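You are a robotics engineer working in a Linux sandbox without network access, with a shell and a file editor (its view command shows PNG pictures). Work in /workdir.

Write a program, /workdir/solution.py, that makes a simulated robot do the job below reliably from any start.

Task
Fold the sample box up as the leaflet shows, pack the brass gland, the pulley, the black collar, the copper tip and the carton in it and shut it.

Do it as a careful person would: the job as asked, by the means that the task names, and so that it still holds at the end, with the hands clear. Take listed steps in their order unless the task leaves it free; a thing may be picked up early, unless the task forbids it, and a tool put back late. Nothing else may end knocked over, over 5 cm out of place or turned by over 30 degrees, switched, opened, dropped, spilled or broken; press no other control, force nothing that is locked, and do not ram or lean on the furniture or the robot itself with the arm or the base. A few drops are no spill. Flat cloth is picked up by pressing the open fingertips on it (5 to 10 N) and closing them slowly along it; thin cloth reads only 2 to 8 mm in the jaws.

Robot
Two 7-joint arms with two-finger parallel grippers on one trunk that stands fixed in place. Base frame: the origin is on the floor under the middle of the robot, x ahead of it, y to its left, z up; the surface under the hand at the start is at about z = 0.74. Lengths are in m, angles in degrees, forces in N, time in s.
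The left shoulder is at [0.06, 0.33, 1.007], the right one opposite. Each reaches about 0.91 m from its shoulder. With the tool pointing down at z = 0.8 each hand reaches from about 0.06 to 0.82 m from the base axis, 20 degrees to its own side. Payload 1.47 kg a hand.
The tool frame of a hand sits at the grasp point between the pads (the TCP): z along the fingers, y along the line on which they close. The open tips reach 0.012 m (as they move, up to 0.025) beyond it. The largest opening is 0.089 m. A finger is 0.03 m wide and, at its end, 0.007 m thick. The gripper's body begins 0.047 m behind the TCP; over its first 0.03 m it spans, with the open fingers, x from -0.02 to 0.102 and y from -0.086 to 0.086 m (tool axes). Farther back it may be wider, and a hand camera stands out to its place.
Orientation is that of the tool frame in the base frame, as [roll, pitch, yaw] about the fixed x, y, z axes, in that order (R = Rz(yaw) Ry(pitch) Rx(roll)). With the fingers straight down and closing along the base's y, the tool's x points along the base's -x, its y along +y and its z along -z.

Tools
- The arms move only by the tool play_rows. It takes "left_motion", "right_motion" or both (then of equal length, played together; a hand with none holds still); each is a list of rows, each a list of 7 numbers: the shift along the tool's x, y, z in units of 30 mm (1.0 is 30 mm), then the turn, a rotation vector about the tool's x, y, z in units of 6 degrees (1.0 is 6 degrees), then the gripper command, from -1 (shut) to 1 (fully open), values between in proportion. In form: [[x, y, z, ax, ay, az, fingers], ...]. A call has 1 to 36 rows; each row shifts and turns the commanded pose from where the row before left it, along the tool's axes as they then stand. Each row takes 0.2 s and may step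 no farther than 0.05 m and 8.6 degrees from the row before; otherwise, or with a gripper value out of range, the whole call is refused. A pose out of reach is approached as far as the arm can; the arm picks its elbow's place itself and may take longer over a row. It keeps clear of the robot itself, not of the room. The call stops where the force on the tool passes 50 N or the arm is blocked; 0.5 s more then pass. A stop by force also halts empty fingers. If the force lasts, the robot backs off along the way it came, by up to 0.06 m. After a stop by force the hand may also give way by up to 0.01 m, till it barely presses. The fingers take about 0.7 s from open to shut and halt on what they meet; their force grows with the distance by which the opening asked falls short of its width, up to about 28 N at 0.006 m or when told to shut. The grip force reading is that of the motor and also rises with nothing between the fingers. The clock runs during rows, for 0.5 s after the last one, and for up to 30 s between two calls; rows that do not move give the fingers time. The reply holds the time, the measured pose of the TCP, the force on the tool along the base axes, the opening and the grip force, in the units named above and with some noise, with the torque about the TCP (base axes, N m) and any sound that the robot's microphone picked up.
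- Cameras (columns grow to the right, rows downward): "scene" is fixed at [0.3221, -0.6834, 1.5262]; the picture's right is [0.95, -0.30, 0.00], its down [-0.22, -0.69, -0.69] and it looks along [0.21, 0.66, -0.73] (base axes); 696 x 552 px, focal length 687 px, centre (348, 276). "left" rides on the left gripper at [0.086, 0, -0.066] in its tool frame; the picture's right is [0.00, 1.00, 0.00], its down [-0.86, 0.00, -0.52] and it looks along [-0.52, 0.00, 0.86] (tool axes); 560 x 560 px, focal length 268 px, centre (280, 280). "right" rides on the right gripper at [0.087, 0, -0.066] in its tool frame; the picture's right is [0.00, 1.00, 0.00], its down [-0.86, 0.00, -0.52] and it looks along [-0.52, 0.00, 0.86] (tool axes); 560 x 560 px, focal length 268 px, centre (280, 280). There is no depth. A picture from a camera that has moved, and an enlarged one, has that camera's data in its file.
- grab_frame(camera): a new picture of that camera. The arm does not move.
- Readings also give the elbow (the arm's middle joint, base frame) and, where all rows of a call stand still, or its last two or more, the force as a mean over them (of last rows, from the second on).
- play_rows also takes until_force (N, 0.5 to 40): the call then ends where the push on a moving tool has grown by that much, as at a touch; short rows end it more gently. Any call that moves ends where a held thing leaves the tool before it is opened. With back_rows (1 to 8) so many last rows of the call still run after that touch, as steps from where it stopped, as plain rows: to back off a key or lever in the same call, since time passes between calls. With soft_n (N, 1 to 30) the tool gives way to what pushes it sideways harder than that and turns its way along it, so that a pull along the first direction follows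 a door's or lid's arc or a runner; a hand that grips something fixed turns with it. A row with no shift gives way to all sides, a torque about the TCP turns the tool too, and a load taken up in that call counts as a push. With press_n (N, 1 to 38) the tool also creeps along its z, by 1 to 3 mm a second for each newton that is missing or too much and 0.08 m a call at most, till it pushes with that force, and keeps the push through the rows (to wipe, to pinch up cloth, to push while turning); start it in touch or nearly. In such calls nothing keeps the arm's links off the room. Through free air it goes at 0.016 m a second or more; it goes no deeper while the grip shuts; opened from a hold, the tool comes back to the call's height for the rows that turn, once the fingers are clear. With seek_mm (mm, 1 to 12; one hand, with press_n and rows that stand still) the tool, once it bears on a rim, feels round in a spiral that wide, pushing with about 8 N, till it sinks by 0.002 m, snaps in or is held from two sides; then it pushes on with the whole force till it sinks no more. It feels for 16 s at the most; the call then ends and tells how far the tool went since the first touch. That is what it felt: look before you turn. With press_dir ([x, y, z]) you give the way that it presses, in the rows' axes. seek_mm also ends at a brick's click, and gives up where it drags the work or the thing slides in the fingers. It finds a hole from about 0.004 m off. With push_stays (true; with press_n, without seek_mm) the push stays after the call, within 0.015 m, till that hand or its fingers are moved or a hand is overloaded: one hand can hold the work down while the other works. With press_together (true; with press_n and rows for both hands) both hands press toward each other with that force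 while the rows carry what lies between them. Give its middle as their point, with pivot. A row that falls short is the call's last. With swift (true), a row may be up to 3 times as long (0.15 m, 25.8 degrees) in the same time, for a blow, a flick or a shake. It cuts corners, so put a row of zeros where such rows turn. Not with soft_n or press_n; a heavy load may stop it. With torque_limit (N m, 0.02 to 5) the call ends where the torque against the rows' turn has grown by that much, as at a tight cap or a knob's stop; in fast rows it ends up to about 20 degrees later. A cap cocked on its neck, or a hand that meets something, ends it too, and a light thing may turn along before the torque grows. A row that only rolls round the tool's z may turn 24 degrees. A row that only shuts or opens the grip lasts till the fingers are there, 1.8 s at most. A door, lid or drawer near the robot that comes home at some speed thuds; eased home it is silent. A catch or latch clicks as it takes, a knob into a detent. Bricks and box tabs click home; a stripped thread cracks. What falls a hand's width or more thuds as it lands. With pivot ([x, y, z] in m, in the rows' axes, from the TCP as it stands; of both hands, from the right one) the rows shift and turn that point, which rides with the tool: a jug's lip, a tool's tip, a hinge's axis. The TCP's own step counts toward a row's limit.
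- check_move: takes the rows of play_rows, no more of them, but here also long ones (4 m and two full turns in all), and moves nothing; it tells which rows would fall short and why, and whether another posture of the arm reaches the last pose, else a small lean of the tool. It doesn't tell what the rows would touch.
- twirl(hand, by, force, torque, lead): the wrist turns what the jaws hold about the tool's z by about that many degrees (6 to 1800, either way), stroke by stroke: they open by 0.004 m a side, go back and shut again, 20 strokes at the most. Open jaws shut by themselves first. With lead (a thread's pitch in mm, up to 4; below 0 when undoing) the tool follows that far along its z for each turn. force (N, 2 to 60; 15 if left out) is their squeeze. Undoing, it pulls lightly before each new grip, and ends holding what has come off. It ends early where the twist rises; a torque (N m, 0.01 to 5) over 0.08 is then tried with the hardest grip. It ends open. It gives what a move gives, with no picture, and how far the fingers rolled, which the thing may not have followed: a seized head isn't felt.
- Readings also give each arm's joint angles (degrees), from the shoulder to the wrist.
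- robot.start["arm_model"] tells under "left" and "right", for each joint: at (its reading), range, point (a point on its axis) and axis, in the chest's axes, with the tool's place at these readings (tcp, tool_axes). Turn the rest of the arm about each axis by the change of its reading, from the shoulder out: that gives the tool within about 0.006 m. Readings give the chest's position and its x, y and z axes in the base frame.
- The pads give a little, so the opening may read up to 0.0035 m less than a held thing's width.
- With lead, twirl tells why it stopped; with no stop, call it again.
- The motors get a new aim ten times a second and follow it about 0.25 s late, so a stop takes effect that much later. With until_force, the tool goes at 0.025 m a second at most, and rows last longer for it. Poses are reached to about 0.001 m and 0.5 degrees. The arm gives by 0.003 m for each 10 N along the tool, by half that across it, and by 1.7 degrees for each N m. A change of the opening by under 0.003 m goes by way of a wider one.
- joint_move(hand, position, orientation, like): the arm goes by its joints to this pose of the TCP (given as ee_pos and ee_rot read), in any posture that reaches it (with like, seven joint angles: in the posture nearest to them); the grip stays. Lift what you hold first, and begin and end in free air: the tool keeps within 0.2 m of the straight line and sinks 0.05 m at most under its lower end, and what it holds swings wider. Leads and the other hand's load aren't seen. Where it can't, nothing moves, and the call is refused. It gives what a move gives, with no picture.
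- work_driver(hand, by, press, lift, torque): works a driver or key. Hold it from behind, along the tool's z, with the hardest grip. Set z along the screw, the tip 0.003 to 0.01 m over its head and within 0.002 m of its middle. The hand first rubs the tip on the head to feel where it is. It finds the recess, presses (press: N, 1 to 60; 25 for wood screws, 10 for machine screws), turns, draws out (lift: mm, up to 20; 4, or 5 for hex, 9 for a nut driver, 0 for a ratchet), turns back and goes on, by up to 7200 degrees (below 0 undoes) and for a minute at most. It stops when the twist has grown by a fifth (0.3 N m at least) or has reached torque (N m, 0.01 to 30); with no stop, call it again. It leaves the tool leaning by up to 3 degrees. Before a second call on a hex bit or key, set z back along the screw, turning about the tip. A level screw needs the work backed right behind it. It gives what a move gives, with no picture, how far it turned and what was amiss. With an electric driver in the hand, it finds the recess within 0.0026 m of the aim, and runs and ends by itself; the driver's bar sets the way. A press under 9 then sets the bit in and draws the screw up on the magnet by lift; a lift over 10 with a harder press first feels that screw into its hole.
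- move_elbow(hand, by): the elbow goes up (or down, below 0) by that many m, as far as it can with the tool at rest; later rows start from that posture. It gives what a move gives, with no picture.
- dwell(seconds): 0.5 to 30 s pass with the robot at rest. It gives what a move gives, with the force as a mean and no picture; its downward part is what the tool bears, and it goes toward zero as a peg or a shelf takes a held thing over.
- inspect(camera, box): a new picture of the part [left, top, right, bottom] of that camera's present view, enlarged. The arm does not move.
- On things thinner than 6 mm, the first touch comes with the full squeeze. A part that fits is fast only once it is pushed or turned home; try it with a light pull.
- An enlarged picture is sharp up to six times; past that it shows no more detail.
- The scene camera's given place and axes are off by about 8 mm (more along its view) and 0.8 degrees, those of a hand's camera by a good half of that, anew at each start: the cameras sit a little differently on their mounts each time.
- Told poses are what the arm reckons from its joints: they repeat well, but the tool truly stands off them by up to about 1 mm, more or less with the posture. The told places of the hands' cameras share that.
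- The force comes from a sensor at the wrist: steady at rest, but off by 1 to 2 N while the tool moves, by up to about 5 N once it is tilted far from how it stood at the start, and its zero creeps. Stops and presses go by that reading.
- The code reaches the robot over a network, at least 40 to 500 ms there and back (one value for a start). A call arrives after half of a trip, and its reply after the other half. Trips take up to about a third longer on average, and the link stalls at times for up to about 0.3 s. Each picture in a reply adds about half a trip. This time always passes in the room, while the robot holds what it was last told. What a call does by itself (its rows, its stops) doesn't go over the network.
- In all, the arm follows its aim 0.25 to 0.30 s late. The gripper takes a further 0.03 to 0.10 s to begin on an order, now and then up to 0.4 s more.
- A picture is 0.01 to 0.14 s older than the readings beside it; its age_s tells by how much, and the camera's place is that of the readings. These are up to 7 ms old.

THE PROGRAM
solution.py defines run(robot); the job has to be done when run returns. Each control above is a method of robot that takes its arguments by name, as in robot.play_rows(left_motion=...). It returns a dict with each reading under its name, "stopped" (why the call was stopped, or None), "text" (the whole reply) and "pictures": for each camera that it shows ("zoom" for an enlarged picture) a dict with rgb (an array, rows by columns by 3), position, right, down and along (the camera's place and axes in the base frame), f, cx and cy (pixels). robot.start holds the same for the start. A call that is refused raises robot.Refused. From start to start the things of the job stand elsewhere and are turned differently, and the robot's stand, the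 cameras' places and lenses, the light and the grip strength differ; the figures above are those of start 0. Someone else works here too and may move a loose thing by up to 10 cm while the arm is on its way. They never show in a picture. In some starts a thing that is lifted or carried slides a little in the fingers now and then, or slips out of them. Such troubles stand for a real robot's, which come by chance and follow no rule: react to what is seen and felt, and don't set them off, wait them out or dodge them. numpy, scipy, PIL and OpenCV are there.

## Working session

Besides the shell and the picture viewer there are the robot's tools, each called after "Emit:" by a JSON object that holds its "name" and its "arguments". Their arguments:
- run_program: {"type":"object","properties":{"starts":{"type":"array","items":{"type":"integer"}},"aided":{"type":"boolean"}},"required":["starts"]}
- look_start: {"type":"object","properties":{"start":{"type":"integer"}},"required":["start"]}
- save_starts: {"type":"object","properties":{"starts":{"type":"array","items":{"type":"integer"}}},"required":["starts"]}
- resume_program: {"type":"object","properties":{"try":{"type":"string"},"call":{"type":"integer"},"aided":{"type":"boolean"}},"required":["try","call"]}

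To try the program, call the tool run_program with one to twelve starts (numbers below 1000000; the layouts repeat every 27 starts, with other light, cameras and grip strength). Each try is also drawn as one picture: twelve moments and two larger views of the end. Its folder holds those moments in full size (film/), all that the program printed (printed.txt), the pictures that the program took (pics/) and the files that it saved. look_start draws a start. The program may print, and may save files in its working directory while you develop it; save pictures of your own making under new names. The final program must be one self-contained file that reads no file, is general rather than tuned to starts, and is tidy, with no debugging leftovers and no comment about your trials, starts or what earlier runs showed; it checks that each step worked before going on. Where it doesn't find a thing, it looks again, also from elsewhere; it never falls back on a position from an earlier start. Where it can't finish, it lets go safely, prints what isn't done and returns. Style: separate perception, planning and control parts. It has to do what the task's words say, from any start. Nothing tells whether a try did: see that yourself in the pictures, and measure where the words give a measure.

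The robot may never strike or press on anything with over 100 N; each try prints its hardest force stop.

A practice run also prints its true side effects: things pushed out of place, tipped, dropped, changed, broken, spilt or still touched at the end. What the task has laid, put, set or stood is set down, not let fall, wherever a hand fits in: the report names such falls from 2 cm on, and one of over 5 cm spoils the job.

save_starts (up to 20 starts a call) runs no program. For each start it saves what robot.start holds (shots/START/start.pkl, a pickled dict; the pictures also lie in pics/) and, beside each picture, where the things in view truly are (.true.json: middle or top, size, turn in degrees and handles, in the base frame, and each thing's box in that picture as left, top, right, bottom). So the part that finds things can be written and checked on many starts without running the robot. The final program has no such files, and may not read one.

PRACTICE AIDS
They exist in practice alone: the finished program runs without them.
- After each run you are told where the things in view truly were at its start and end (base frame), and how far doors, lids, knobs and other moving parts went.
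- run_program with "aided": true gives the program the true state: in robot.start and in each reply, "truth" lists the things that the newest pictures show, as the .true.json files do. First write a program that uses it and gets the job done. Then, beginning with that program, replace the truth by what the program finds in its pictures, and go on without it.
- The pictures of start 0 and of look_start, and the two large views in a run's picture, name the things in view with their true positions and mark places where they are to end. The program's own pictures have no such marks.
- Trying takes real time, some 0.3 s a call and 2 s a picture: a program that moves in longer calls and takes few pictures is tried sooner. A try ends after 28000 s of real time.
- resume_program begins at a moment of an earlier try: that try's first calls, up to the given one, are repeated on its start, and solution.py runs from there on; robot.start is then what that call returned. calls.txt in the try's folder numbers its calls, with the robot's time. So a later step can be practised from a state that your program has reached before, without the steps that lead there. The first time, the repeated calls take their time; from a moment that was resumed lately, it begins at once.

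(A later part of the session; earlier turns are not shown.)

Emit:
{"name": "run_program", "arguments": {"starts": [59,60,61,62,63,64,72,81]}}

```text
start 59: the program ran to its end; ended at 923 s after 444 calls; force stops 0; side effects: none; picture: runs/101_start59/film.png
truly, at the start (base frame, m): sample box middle [0.537, 0.089, 0.741], turned -72.0 degrees; brass gland middle [0.499, 0.387, 0.753], turned -128.0 degrees; sample box inside top [0.538, 0.09, 0.743], turned -72.0 degrees; pulley middle [0.597, 0.345, 0.75], turned 88.0 degrees; black collar middle [0.52, 0.469, 0.749], turned -164.0 degrees; copper tip middle [0.587, -0.172, 0.755], turned 105.0 degrees; carton middle [0.523, -0.134, 0.751], turned -107.0 degrees; sample box right front ear middle [0.481, -0.044, 0.741], turned to -0.0 degrees (shut 90.0, open 0.0); sample box left back ear middle [0.589, 0.221, 0.741], turned to 0.0 degrees (shut 90.0, open 0.0); sample box right side middle [0.57, -0.014, 0.741], turned to 0.0 degrees (shut 90.0, open 0.0); sample box left side middle [0.503, 0.193, 0.741], turned to 0.0 degrees (shut 90.0, open 0.0); sample box wall top middle [0.425, 0.053, 0.741], turned to -0.0 degrees (shut 90.0, open 0.0); sample box inner wall middle [0.401, 0.045, 0.741], turned to 0.0 degrees (shut 90.0, open 0.0); sample box front wall middle [0.449, 0.061, 0.741], turned to -0.0 degrees (shut 90.0, open 0.0); sample box left lid wing middle [0.678, 0.239, 0.741], turned to 0.0 degrees (shut 90.0, open 0.0); sample box left front ear middle [0.413, 0.164, 0.741], turned to -0.0 degrees (shut 90.0, open 0.0)
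truly, at the end (base frame, m): sample box inside top [0.372, 0.092, 0.743], turned -90.0 degrees; sample box left side middle [0.37, 0.178, 0.764], turned to 90.3 degrees (shut 90.0, open 0.0); sample box left lid wing middle [0.375, 0.174, 0.766], turned to 89.8 degrees (shut 90.0, open 0.0); sample box wall top middle [0.304, 0.091, 0.787], turned to 83.2 degrees (shut 90.0, open 0.0); sample box lid middle [0.377, 0.092, 0.783], turned to 95.6 degrees (shut 90.0, open 0.0); sample box inner wall middle [0.308, 0.091, 0.765], turned to 95.8 degrees (shut 90.0, open 0.0); sample box front wall middle [0.301, 0.091, 0.764], turned to 89.4 degrees (shut 90.0, open 0.0); sample box lid flap middle [0.313, 0.091, 0.762], turned to 84.0 degrees (shut 90.0, open 0.0); sample box back wall middle [0.44, 0.092, 0.764], turned to 87.4 degrees (shut 90.0, open 0.0); sample box right side middle [0.371, 0.005, 0.764], turned to 90.4 degrees (shut 90.0, open 0.0)
truly, parts that move: sample box right front ear turns from 90 (shut) to 0 (open) degrees: -0 at the start, -24 to 172 on the way, 89.6 at the end; sample box left back ear turns from 90 (shut) to 0 (open) degrees: 0 at the start, -24.8 to 172 on the way, 89.4 at the end; sample box right side turns from 90 (shut) to 0 (open) degrees: 0 at the start, 0 to 145.6 on the way, 90.4 at the end; sample box left side turns from 90 (shut) to 0 (open) degrees: 0 at the start, -0.1 to 145.9 on the way, 90.3 at the end; sample box wall top turns from 90 (shut) to 0 (open) degrees: -0 at the start, -0 to 86.2 on the way, 83.2 at the end; sample box inner wall turns from 90 (shut) to 0 (open) degrees: 0 at the start, 0 to 125.8 on the way, 95.8 at the end; sample box front wall turns from 90 (shut) to 0 (open) degrees: -0 at the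 start, -0.2 to 90.7 on the way, 89.4 at the end; sample box left lid wing turns from 90 (shut) to 0 (open) degrees: 0 at the start, 0 to 172 on the way, 89.8 at the end
The box is packed and shut.

start 60: the program ran to its end; ended at 967 s after 476 calls; force stops 0; side effects: none; picture: runs/101_start60/film.png
truly, at the start (base frame, m): sample box middle [0.576, 0.095, 0.741], turned -116.0 degrees; brass gland middle [0.592, 0.48, 0.753], turned 116.0 degrees; sample box inside top [0.577, 0.094, 0.743], turned -116.0 degrees; pulley middle [0.667, 0.413, 0.75], turned 156.0 degrees; black collar middle [0.51, 0.449, 0.749], turned 164.0 degrees; copper tip middle [0.617, -0.111, 0.755], turned 107.0 degrees; carton middle [0.53, -0.196, 0.751], turned -13.0 degrees; sample box right front ear middle [0.443, 0.037, 0.741], turned to -0.0 degrees (shut 90.0, open 0.0); sample box right side middle [0.528, -0.004, 0.741], turned to 0.0 degrees (shut 90.0, open 0.0); sample box wall top middle [0.47, 0.146, 0.741], turned to -0.0 degrees (shut 90.0, open 0.0); sample box front wall middle [0.493, 0.135, 0.741], turned to -0.0 degrees (shut 90.0, open 0.0); sample box inner wall middle [0.447, 0.157, 0.741], turned to 0.0 degrees (shut 90.0, open 0.0); sample box right back ear middle [0.611, -0.043, 0.741], turned to 0.0 degrees (shut 90.0, open 0.0); sample box left front ear middle [0.538, 0.234, 0.741], turned to -0.0 degrees (shut 90.0, open 0.0); sample box back wall middle [0.658, 0.055, 0.741], turned to -0.0 degrees (shut 90.0, open 0.0); sample box left side middle [0.623, 0.193, 0.741], turned to 0.0 degrees (shut 90.0, open 0.0)
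truly, at the end (base frame, m): sample box inside top [0.461, 0.079, 0.743], turned -90.0 degrees; sample box left side middle [0.459, 0.166, 0.764], turned to 89.7 degrees (shut 90.0, open 0.0); sample box left lid wing middle [0.464, 0.161, 0.766], turned to 89.2 degrees (shut 90.0, open 0.0); sample box wall top middle [0.393, 0.079, 0.787], turned to 81.6 degrees (shut 90.0, open 0.0); sample box front wall middle [0.39, 0.079, 0.764], turned to 89.4 degrees (shut 90.0, open 0.0); sample box inner wall middle [0.397, 0.079, 0.765], turned to 97.4 degrees (shut 90.0, open 0.0); sample box lid flap middle [0.402, 0.079, 0.762], turned to 84.0 degrees (shut 90.0, open 0.0); sample box lid middle [0.466, 0.079, 0.783], turned to 95.6 degrees (shut 90.0, open 0.0); sample box back wall middle [0.529, 0.079, 0.764], turned to 87.4 degrees (shut 90.0, open 0.0); sample box right side middle [0.459, -0.008, 0.764], turned to 89.8 degrees (shut 90.0, open 0.0)
truly, parts that move: sample box right front ear turns from 90 (shut) to 0 (open) degrees: -0 at the start, -25.1 to 172 on the way, 89.6 at the end; sample box right side turns from 90 (shut) to 0 (open) degrees: 0 at the start, 0 to 146 on the way, 89.8 at the end; sample box wall top turns from 90 (shut) to 0 (open) degrees: -0 at the start, -0 to 86.8 on the way, 81.6 at the end; sample box front wall turns from 90 (shut) to 0 (open) degrees: -0 at the start, -0.2 to 90.7 on the way, 89.4 at the end; sample box inner wall turns from 90 (shut) to 0 (open) degrees: 0 at the start, 0 to 127 on the way, 97.4 at the end; sample box right back ear turns from 90 (shut) to 0 (open) degrees: 0 at the start, -25.1 to 172 on the way, 89.4 at the end; sample box left front ear turns from 90 (shut) to 0 (open) degrees: -0 at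 the start, -25.4 to 172 on the way, 89.6 at the end; sample box back wall turns from 90 (shut) to 0 (open) degrees: -0 at the start, -0.4 to 90.7 on the way, 87.4 at the end
The box is packed and shut.

start 61: the program ran to its end; ended at 889 s after 497 calls; force stops 0; side effects: none; picture: runs/101_start61/film.png
truly, at the start (base frame, m): sample box middle [0.469, -0.138, 0.741], turned -81.0 degrees; brass gland middle [0.486, 0.208, 0.753], turned -9.0 degrees; sample box inside top [0.471, -0.138, 0.743], turned -81.0 degrees; pulley middle [0.34, 0.101, 0.75], turned 164.0 degrees; black collar middle [0.608, 0.232, 0.749], turned -159.0 degrees; copper tip middle [0.669, -0.29, 0.755], turned -52.0 degrees; carton middle [0.428, -0.314, 0.751], turned 112.0 degrees; sample box right front ear middle [0.393, -0.26, 0.741], turned to -0.0 degrees (shut 90.0, open 0.0); sample box front wall middle [0.379, -0.152, 0.741], turned to -0.0 degrees (shut 90.0, open 0.0); sample box wall top middle [0.353, -0.156, 0.741], turned to -0.0 degrees (shut 90.0, open 0.0); sample box right side middle [0.486, -0.246, 0.741], turned to 0.0 degrees (shut 90.0, open 0.0); sample box inner wall middle [0.328, -0.16, 0.741], turned to 0.0 degrees (shut 90.0, open 0.0); sample box left front ear middle [0.359, -0.045, 0.741], turned to -0.0 degrees (shut 90.0, open 0.0); sample box left side middle [0.452, -0.03, 0.741], turned to 0.0 degrees (shut 90.0, open 0.0); sample box right back ear middle [0.576, -0.232, 0.741], turned to 0.0 degrees (shut 90.0, open 0.0); sample box back wall middle [0.56, -0.124, 0.741], turned to -0.0 degrees (shut 90.0, open 0.0)
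truly, at the end (base frame, m): sample box middle [0.36, -0.002, 0.741], turned -90.0 degrees; sample box inside top [0.362, -0.002, 0.743], turned -90.0 degrees; sample box right side middle [0.36, -0.089, 0.764], turned to 89.7 degrees (shut 90.0, open 0.0); sample box left side middle [0.36, 0.085, 0.764], turned to 89.8 degrees (shut 90.0, open 0.0); sample box left lid wing middle [0.365, 0.081, 0.766], turned to 88.4 degrees (shut 90.0, open 0.0); sample box wall top middle [0.294, -0.002, 0.787], turned to 86.1 degrees (shut 90.0, open 0.0); sample box lid middle [0.367, -0.002, 0.783], turned to 95.6 degrees (shut 90.0, open 0.0); sample box inner wall middle [0.298, -0.002, 0.765], turned to 93.0 degrees (shut 90.0, open 0.0); sample box lid flap middle [0.302, -0.002, 0.762], turned to 84.0 degrees (shut 90.0, open 0.0); sample box front wall middle [0.291, -0.002, 0.764], turned to 89.4 degrees (shut 90.0, open 0.0); sample box back wall middle [0.43, -0.002, 0.764], turned to 87.4 degrees (shut 90.0, open 0.0)
truly, parts that move: sample box right front ear turns from 90 (shut) to 0 (open) degrees: -0 at the start, -24.1 to 172 on the way, 89.6 at the end; sample box front wall turns from 90 (shut) to 0 (open) degrees: -0 at the start, -0.2 to 90.7 on the way, 89.4 at the end; sample box wall top turns from 90 (shut) to 0 (open) degrees: -0 at the start, -0 to 89.1 on the way, 86.1 at the end; sample box right side turns from 90 (shut) to 0 (open) degrees: 0 at the start, -0.1 to 145.7 on the way, 89.7 at the end; sample box inner wall turns from 90 (shut) to 0 (open) degrees: 0 at the start, 0 to 123.8 on the way, 93 at the end; sample box left front ear turns from 90 (shut) to 0 (open) degrees: -0 at the start, -23.5 to 172 on the way, 89.6 at the end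; sample box left side turns from 90 (shut) to 0 (open) degrees: 0 at the start, -0.1 to 145.4 on the way, 89.8 at the end; sample box right back ear turns from 90 (shut) to 0 (open) degrees: 0 at the start, -24.1 to 172 on the way, 89.4 at the end
pack the black collar: the black collar left the fingers
The box is packed and shut.

start 62: the program ran to its end; ended at 884 s after 496 calls; force stops 0; side effects: none; picture: runs/101_start62/film.png
truly, at the start (base frame, m): sample box middle [0.499, -0.075, 0.741], turned -72.0 degrees; brass gland middle [0.608, 0.189, 0.753], turned -46.0 degrees; sample box inside top [0.501, -0.074, 0.743], turned -72.0 degrees; pulley middle [0.719, 0.24, 0.75], turned -64.0 degrees; black collar middle [0.434, 0.157, 0.749], turned 171.0 degrees; copper tip middle [0.562, -0.314, 0.755], turned 97.0 degrees; carton middle [0.704, -0.203, 0.751], turned -93.0 degrees; sample box left side middle [0.465, 0.029, 0.741], turned to 0.0 degrees (shut 90.0, open 0.0); sample box left back ear middle [0.551, 0.058, 0.741], turned to 0.0 degrees (shut 90.0, open 0.0); sample box left front ear middle [0.375, -0.001, 0.741], turned to -0.0 degrees (shut 90.0, open 0.0); sample box left lid wing middle [0.64, 0.076, 0.741], turned to 0.0 degrees (shut 90.0, open 0.0); sample box back wall middle [0.586, -0.046, 0.741], turned to -0.0 degrees (shut 90.0, open 0.0); sample box front wall middle [0.412, -0.103, 0.741], turned to -0.0 degrees (shut 90.0, open 0.0); sample box wall top middle [0.387, -0.112, 0.741], turned to -0.0 degrees (shut 90.0, open 0.0); sample box inner wall middle [0.363, -0.12, 0.741], turned to 0.0 degrees (shut 90.0, open 0.0); sample box lid middle [0.668, -0.018, 0.741], turned to 0.0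 degrees (shut 90.0, open 0.0)
truly, at the end (base frame, m): sample box left side middle [0.404, 0.096, 0.764], turned to 89.7 degrees (shut 90.0, open 0.0); sample box left lid wing middle [0.409, 0.092, 0.766], turned to 88.3 degrees (shut 90.0, open 0.0); sample box right side middle [0.403, -0.077, 0.764], turned to 89.7 degrees (shut 90.0, open 0.0); sample box wall top middle [0.338, 0.01, 0.787], turned to 80.8 degrees (shut 90.0, open 0.0); sample box lid middle [0.411, 0.01, 0.783], turned to 95.6 degrees (shut 90.0, open 0.0); sample box inner wall middle [0.341, 0.01, 0.765], turned to 98.2 degrees (shut 90.0, open 0.0); sample box front wall middle [0.334, 0.01, 0.764], turned to 89.4 degrees (shut 90.0, open 0.0); sample box lid flap middle [0.346, 0.01, 0.762], turned to 84.0 degrees (shut 90.0, open 0.0); sample box back wall middle [0.474, 0.009, 0.764], turned to 87.4 degrees (shut 90.0, open 0.0)
truly, parts that move: sample box left side turns from 90 (shut) to 0 (open) degrees: 0 at the start, 0 to 145.9 on the way, 89.7 at the end; sample box left back ear turns from 90 (shut) to 0 (open) degrees: 0 at the start, -24.7 to 172 on the way, 89.4 at the end; sample box left front ear turns from 90 (shut) to 0 (open) degrees: -0 at the start, -24.8 to 172 on the way, 89.6 at the end; sample box left lid wing turns from 90 (shut) to 0 (open) degrees: 0 at the start, 0 to 172 on the way, 88.3 at the end; sample box back wall turns from 90 (shut) to 0 (open) degrees: -0 at the start, -0.3 to 90.6 on the way, 87.4 at the end; sample box front wall turns from 90 (shut) to 0 (open) degrees: -0 at the start, -0.2 to 90.7 on the way, 89.4 at the end; sample box wall top turns from 90 (shut) to 0 (open) degrees: -0 at the start, -0 to 86.1 on the way, 80.8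 at the end; sample box inner wall turns from 90 (shut) to 0 (open) degrees: 0 at the start, 0 to 126.2 on the way, 98.2 at the end
The box is packed and shut.

start 63: the program ran to its end; ended at 918 s after 478 calls; force stops 0; side effects: none; picture: runs/101_start63/film.png
truly, at the start (base frame, m): sample box middle [0.595, 0.017, 0.741], turned -58.0 degrees; brass gland middle [0.461, 0.175, 0.753], turned -93.0 degrees; sample box inside top [0.596, 0.018, 0.743], turned -58.0 degrees; pulley middle [0.309, 0.086, 0.75], turned 33.0 degrees; black collar middle [0.554, 0.241, 0.749], turned 77.0 degrees; copper tip middle [0.448, -0.405, 0.755], turned -139.0 degrees; carton middle [0.343, -0.214, 0.751], turned 59.0 degrees; sample box left side middle [0.537, 0.109, 0.741], turned to 0.0 degrees (shut 90.0, open 0.0); sample box left back ear middle [0.615, 0.157, 0.741], turned to 0.0 degrees (shut 90.0, open 0.0); sample box left front ear middle [0.457, 0.059, 0.741], turned to -0.0 degrees (shut 90.0, open 0.0); sample box left lid wing middle [0.696, 0.197, 0.741], turned to 0.0 degrees (shut 90.0, open 0.0); sample box back wall middle [0.673, 0.065, 0.741], turned to -0.0 degrees (shut 90.0, open 0.0); sample box front wall middle [0.517, -0.032, 0.741], turned to -0.0 degrees (shut 90.0, open 0.0); sample box wall top middle [0.495, -0.046, 0.741], turned to -0.0 degrees (shut 90.0, open 0.0); sample box inner wall middle [0.474, -0.059, 0.741], turned to 0.0 degrees (shut 90.0, open 0.0); sample box right front ear middle [0.573, -0.126, 0.741], turned to -0.0 degrees (shut 90.0, open 0.0)
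truly, at the end (base frame, m): sample box left side middle [0.374, 0.108, 0.764], turned to 89.8 degrees (shut 90.0, open 0.0); sample box left lid wing middle [0.379, 0.104, 0.766], turned to 89.0 degrees (shut 90.0, open 0.0); sample box right side middle [0.371, -0.065, 0.764], turned to 89.8 degrees (shut 90.0, open 0.0); sample box wall top middle [0.307, 0.023, 0.787], turned to 82.5 degrees (shut 90.0, open 0.0); sample box lid middle [0.38, 0.021, 0.783], turned to 95.6 degrees (shut 90.0, open 0.0); sample box inner wall middle [0.31, 0.023, 0.765], turned to 96.5 degrees (shut 90.0, open 0.0); sample box front wall middle [0.303, 0.023, 0.764], turned to 89.4 degrees (shut 90.0, open 0.0); sample box lid flap middle [0.315, 0.022, 0.762], turned to 84.0 degrees (shut 90.0, open 0.0); sample box back wall middle [0.443, 0.02, 0.764], turned to 87.4 degrees (shut 90.0, open 0.0); leaflet middle [0.774, -0.421, 0.873], turned -83.0 degrees
truly, parts that move: sample box left side turns from 90 (shut) to 0 (open) degrees: 0 at the start, -0.1 to 145.4 on the way, 89.8 at the end; sample box left back ear turns from 90 (shut) to 0 (open) degrees: 0 at the start, -23.2 to 172 on the way, 89.4 at the end; sample box left front ear turns from 90 (shut) to 0 (open) degrees: -0 at the start, -23.3 to 172 on the way, 89.6 at the end; sample box left lid wing turns from 90 (shut) to 0 (open) degrees: 0 at the start, 0 to 172 on the way, 89 at the end; sample box back wall turns from 90 (shut) to 0 (open) degrees: -0 at the start, -0.5 to 90.6 on the way, 87.4 at the end; sample box front wall turns from 90 (shut) to 0 (open) degrees: -0 at the start, -0.2 to 90.7 on the way, 89.4 at the end; sample box wall top turns from 90 (shut) to 0 (open) degrees: -0 at the start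, -0 to 85.8 on the way, 82.5 at the end; sample box inner wall turns from 90 (shut) to 0 (open) degrees: 0 at the start, 0 to 125.1 on the way, 96.5 at the end
The box is packed and shut.

start 64: the program ran to its end; ended at 984 s after 527 calls; force stops 0; side effects: none; picture: runs/101_start64/film.png
truly, at the start (base frame, m): sample box middle [0.534, 0.008, 0.741], turned -63.0 degrees; brass gland middle [0.562, 0.24, 0.753], turned 164.0 degrees; sample box inside top [0.536, 0.009, 0.743], turned -63.0 degrees; pulley middle [0.661, 0.232, 0.75], turned 63.0 degrees; black collar middle [0.624, 0.312, 0.749], turned -145.0 degrees; copper tip middle [0.591, -0.231, 0.755], turned 36.0 degrees; carton middle [0.44, -0.292, 0.751], turned -45.0 degrees; sample box left back ear middle [0.567, 0.147, 0.741], turned to 0.0 degrees (shut 90.0, open 0.0); sample box left side middle [0.485, 0.106, 0.741], turned to 0.0 degrees (shut 90.0, open 0.0); sample box left lid wing middle [0.652, 0.178, 0.741], turned to 0.0 degrees (shut 90.0, open 0.0); sample box inner wall middle [0.406, -0.056, 0.741], turned to 0.0 degrees (shut 90.0, open 0.0); sample box left front ear middle [0.401, 0.063, 0.741], turned to -0.0 degrees (shut 90.0, open 0.0); sample box wall top middle [0.429, -0.045, 0.741], turned to -0.0 degrees (shut 90.0, open 0.0); sample box front wall middle [0.452, -0.033, 0.741], turned to -0.0 degrees (shut 90.0, open 0.0); sample box right front ear middle [0.499, -0.131, 0.741], turned to -0.0 degrees (shut 90.0, open 0.0); sample box back wall middle [0.616, 0.05, 0.741], turned to -0.0 degrees (shut 90.0, open 0.0)
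truly, at the end (base frame, m): sample box left side middle [0.407, 0.158, 0.764], turned to 89.7 degrees (shut 90.0, open 0.0); sample box left lid wing middle [0.412, 0.154, 0.766], turned to 88.7 degrees (shut 90.0, open 0.0); sample box wall top middle [0.341, 0.072, 0.787], turned to 85.6 degrees (shut 90.0, open 0.0); sample box lid middle [0.414, 0.072, 0.783], turned to 95.6 degrees (shut 90.0, open 0.0); sample box inner wall middle [0.345, 0.072, 0.765], turned to 93.5 degrees (shut 90.0, open 0.0); sample box front wall middle [0.338, 0.072, 0.764], turned to 89.4 degrees (shut 90.0, open 0.0); sample box back wall middle [0.477, 0.072, 0.764], turned to 87.4 degrees (shut 90.0, open 0.0); sample box right side middle [0.407, -0.015, 0.764], turned to 89.8 degrees (shut 90.0, open 0.0)
truly, parts that move: sample box left back ear turns from 90 (shut) to 0 (open) degrees: 0 at the start, -25 to 172 on the way, 89.4 at the end; sample box left side turns from 90 (shut) to 0 (open) degrees: 0 at the start, 0 to 146 on the way, 89.7 at the end; sample box left lid wing turns from 90 (shut) to 0 (open) degrees: 0 at the start, 0 to 172 on the way, 88.7 at the end; sample box inner wall turns from 90 (shut) to 0 (open) degrees: 0 at the start, 0 to 127.8 on the way, 93.5 at the end; sample box left front ear turns from 90 (shut) to 0 (open) degrees: -0 at the start, -25 to 172 on the way, 89.6 at the end; sample box wall top turns from 90 (shut) to 0 (open) degrees: -0 at the start, -0 to 90.9 on the way, 85.6 at the end; sample box front wall turns from 90 (shut) to 0 (open) degrees: -0 at the start, -0.2 to 90.7 on the way, 89.4 at the end; sample box right front ear turns from 90 (shut) to 0 (open) degrees: -0 at the start, -23.7 to 172 on the way, 89.6 at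 the end
make room to fold: the brass gland left the fingers
pack the carton: the carton is not in the fingers
The box is packed and shut.

start 72: the program ran to its end; ended at 958 s after 528 calls; force stops 0; side effects: none; picture: runs/101_start72/film.png
truly, at the start (base frame, m): sample box middle [0.612, 0.129, 0.741], turned -39.0 degrees; brass gland middle [0.439, 0.363, 0.753], turned -50.0 degrees; sample box inside top [0.614, 0.13, 0.743], turned -39.0 degrees; pulley middle [0.42, 0.189, 0.75], turned 118.0 degrees; black collar middle [0.651, 0.465, 0.749], turned 77.0 degrees; copper tip middle [0.434, -0.065, 0.755], turned 106.0 degrees; carton middle [0.348, 0.047, 0.751], turned 91.0 degrees; sample box inner wall middle [0.523, 0.017, 0.741], turned to 0.0 degrees (shut 90.0, open 0.0); sample box wall top middle [0.539, 0.037, 0.741], turned to -0.0 degrees (shut 90.0, open 0.0); sample box right front ear middle [0.638, -0.013, 0.741], turned to -0.0 degrees (shut 90.0, open 0.0); sample box front wall middle [0.555, 0.057, 0.741], turned to -0.0 degrees (shut 90.0, open 0.0); sample box left front ear middle [0.468, 0.124, 0.741], turned to -0.0 degrees (shut 90.0, open 0.0); leaflet middle [0.763, -0.255, 0.873], turned -75.0 degrees; sample box right side middle [0.697, 0.06, 0.741], turned to 0.0 degrees (shut 90.0, open 0.0); sample box left back ear middle [0.585, 0.268, 0.741], turned to 0.0 degrees (shut 90.0, open 0.0); sample box left side middle [0.527, 0.197, 0.741], turned to 0.0 degrees (shut 90.0, open 0.0)
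truly, at the end (base frame, m): sample box left side middle [0.369, 0.257, 0.764], turned to 89.8 degrees (shut 90.0, open 0.0); sample box left lid wing middle [0.374, 0.253, 0.766], turned to 88.5 degrees (shut 90.0, open 0.0); sample box wall top middle [0.303, 0.17, 0.787], turned to 84.4 degrees (shut 90.0, open 0.0); sample box lid middle [0.376, 0.17, 0.783], turned to 95.5 degrees (shut 90.0, open 0.0); sample box inner wall middle [0.307, 0.17, 0.765], turned to 94.6 degrees (shut 90.0, open 0.0); sample box lid flap middle [0.312, 0.17, 0.762], turned to 84.1 degrees (shut 90.0, open 0.0); sample box front wall middle [0.3, 0.17, 0.764], turned to 89.4 degrees (shut 90.0, open 0.0); sample box back wall middle [0.439, 0.171, 0.764], turned to 87.4 degrees (shut 90.0, open 0.0); sample box right lid wing middle [0.375, 0.088, 0.766], turned to 88.3 degrees (shut 90.0, open 0.0); sample box right side middle [0.369, 0.084, 0.764], turned to 89.7 degrees (shut 90.0, open 0.0)
truly, parts that move: sample box inner wall turns from 90 (shut) to 0 (open) degrees: 0 at the start, 0 to 109.9 on the way, 94.6 at the end; sample box wall top turns from 90 (shut) to 0 (open) degrees: -0 at the start, -0.2 to 87.6 on the way, 84.4 at the end; sample box right front ear turns from 90 (shut) to 0 (open) degrees: -0 at the start, -22.6 to 172 on the way, 89.6 at the end; sample box front wall turns from 90 (shut) to 0 (open) degrees: -0 at the start, -0.2 to 90 on the way, 89.4 at the end; sample box left front ear turns from 90 (shut) to 0 (open) degrees: -0 at the start, -24.1 to 172 on the way, 89.6 at the end; sample box right side turns from 90 (shut) to 0 (open) degrees: 0 at the start, 0 to 145 on the way, 89.7 at the end; sample box left back ear turns from 90 (shut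) to 0 (open) degrees: 0 at the start, -24.1 to 172 on the way, 89.4 at the end; sample box left side turns from 90 (shut) to 0 (open) degrees: 0 at the start, -0.1 to 145.6 on the way, 89.8 at the end
The box is packed and shut.

start 81: the program ran to its end; ended at 943 s after 468 calls; force stops 0; side effects: none; picture: runs/101_start81/film.png
truly, at the start (base frame, m): sample box middle [0.448, 0.136, 0.741], turned -84.0 degrees; brass gland middle [0.527, 0.443, 0.753], turned -139.0 degrees; sample box inside top [0.449, 0.136, 0.743], turned -84.0 degrees; pulley middle [0.398, 0.518, 0.75], turned -86.0 degrees; black collar middle [0.461, 0.326, 0.749], turned 138.0 degrees; copper tip middle [0.463, -0.158, 0.755], turned -115.0 degrees; carton middle [0.54, -0.308, 0.751], turned -103.0 degrees; sample box right side middle [0.46, 0.028, 0.741], turned to 0.0 degrees (shut 90.0, open 0.0); sample box left side middle [0.436, 0.245, 0.741], turned to 0.0 degrees (shut 90.0, open 0.0); sample box right front ear middle [0.366, 0.018, 0.741], turned to -0.0 degrees (shut 90.0, open 0.0); sample box right back ear middle [0.55, 0.038, 0.741], turned to 0.0 degrees (shut 90.0, open 0.0); sample box left back ear middle [0.527, 0.254, 0.741], turned to 0.0 degrees (shut 90.0, open 0.0); sample box left front ear middle [0.342, 0.234, 0.741], turned to -0.0 degrees (shut 90.0, open 0.0); sample box front wall middle [0.356, 0.126, 0.741], turned to -0.0 degrees (shut 90.0, open 0.0); sample box back wall middle [0.539, 0.146, 0.741], turned to -0.0 degrees (shut 90.0, open 0.0); sample box left lid wing middle [0.617, 0.254, 0.741], turned to 0.0 degrees (shut 90.0, open 0.0)
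truly, at the end (base frame, m): sample box inside top [0.374, 0.168, 0.743], turned -90.0 degrees; sample box left side middle [0.372, 0.254, 0.764], turned to 90.3 degrees (shut 90.0, open 0.0); sample box left lid wing middle [0.378, 0.25, 0.766], turned to 89.5 degrees (shut 90.0, open 0.0); sample box wall top middle [0.306, 0.168, 0.787], turned to 80.5 degrees (shut 90.0, open 0.0); sample box lid middle [0.379, 0.168, 0.783], turned to 95.6 degrees (shut 90.0, open 0.0); sample box inner wall middle [0.31, 0.168, 0.765], turned to 98.5 degrees (shut 90.0, open 0.0); sample box front wall middle [0.303, 0.168, 0.764], turned to 89.4 degrees (shut 90.0, open 0.0); sample box lid flap middle [0.315, 0.168, 0.762], turned to 83.9 degrees (shut 90.0, open 0.0); sample box back wall middle [0.442, 0.168, 0.764], turned to 87.4 degrees (shut 90.0, open 0.0); sample box right lid wing middle [0.377, 0.086, 0.766], turned to 89.6 degrees (shut 90.0, open 0.0); sample box right side middle [0.372, 0.081, 0.764], turned to 89.7 degrees (shut 90.0, open 0.0)
truly, parts that move: sample box right side turns from 90 (shut) to 0 (open) degrees: 0 at the start, 0 to 145.1 on the way, 89.7 at the end; sample box left side turns from 90 (shut) to 0 (open) degrees: 0 at the start, -0.1 to 145.5 on the way, 90.3 at the end; sample box right front ear turns from 90 (shut) to 0 (open) degrees: -0 at the start, -22.8 to 172 on the way, 89.6 at the end; sample box right back ear turns from 90 (shut) to 0 (open) degrees: 0 at the start, -22.8 to 172 on the way, 89.4 at the end; sample box left back ear turns from 90 (shut) to 0 (open) degrees: 0 at the start, -23.5 to 172 on the way, 89.4 at the end; sample box left front ear turns from 90 (shut) to 0 (open) degrees: -0 at the start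, -23.5 to 172 on the way, 89.6 at the end; sample box front wall turns from 90 (shut) to 0 (open) degrees: -0 at the start, -0.2 to 90.7 on the way, 89.4 at the end; sample box back wall turns from 90 (shut) to 0 (open) degrees: -0 at the start, -0.2 to 90.6 on the way, 87.4 at the end
The box is packed and shut.
```

View /workdir/runs/101_start72/film.png

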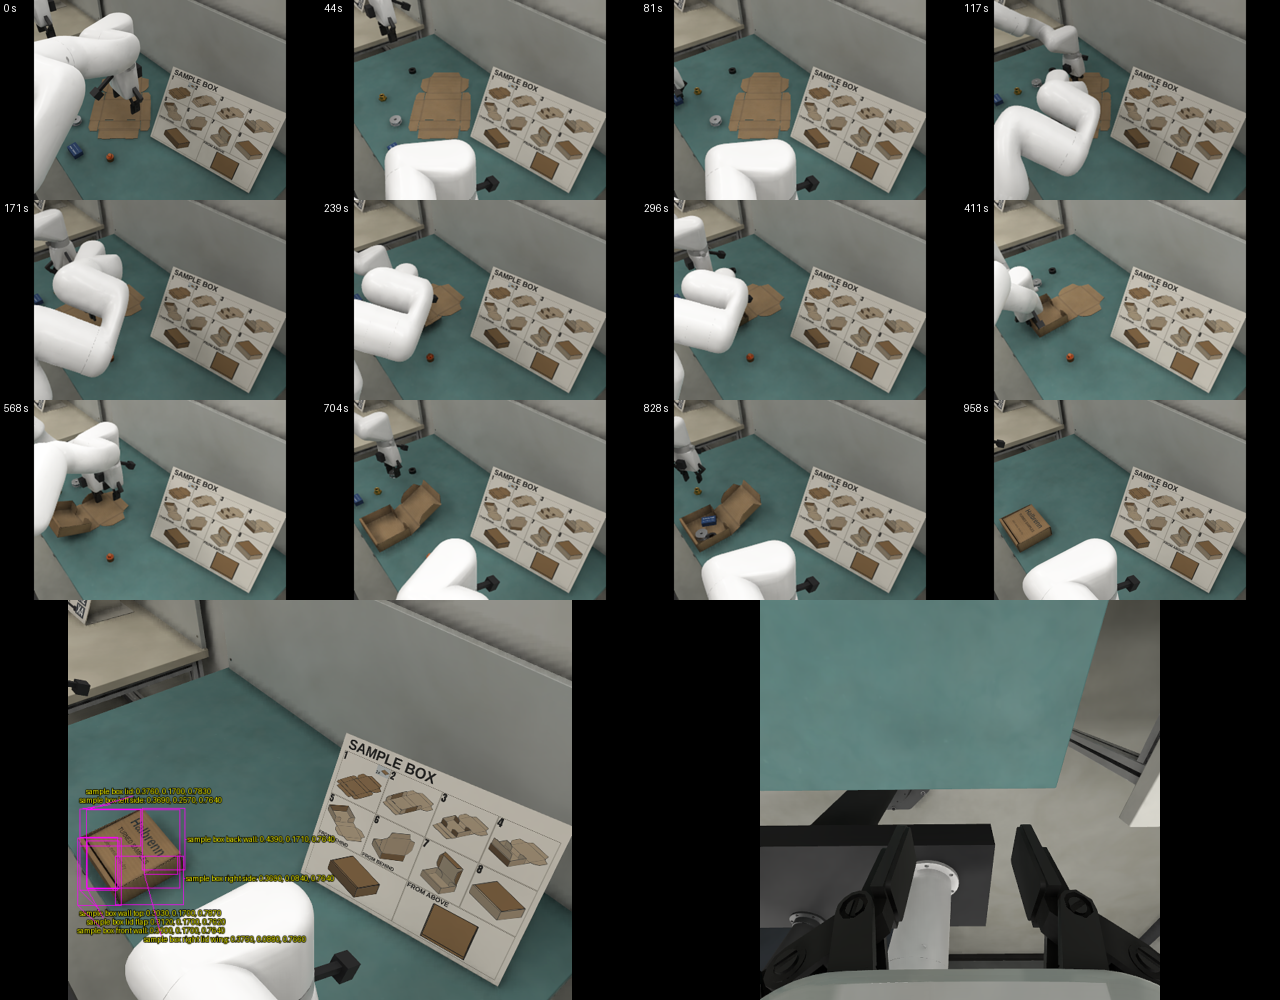

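```bash
cd /workdir && rm -rf keep/src_v6 && cp -r src keep/src_v6 && cp solution.py keep/solution_v6.py && md5sum solution.py
```

```text
7092aa7cf6bd1265f4cc2173b7f4a5f3  solution.py
```

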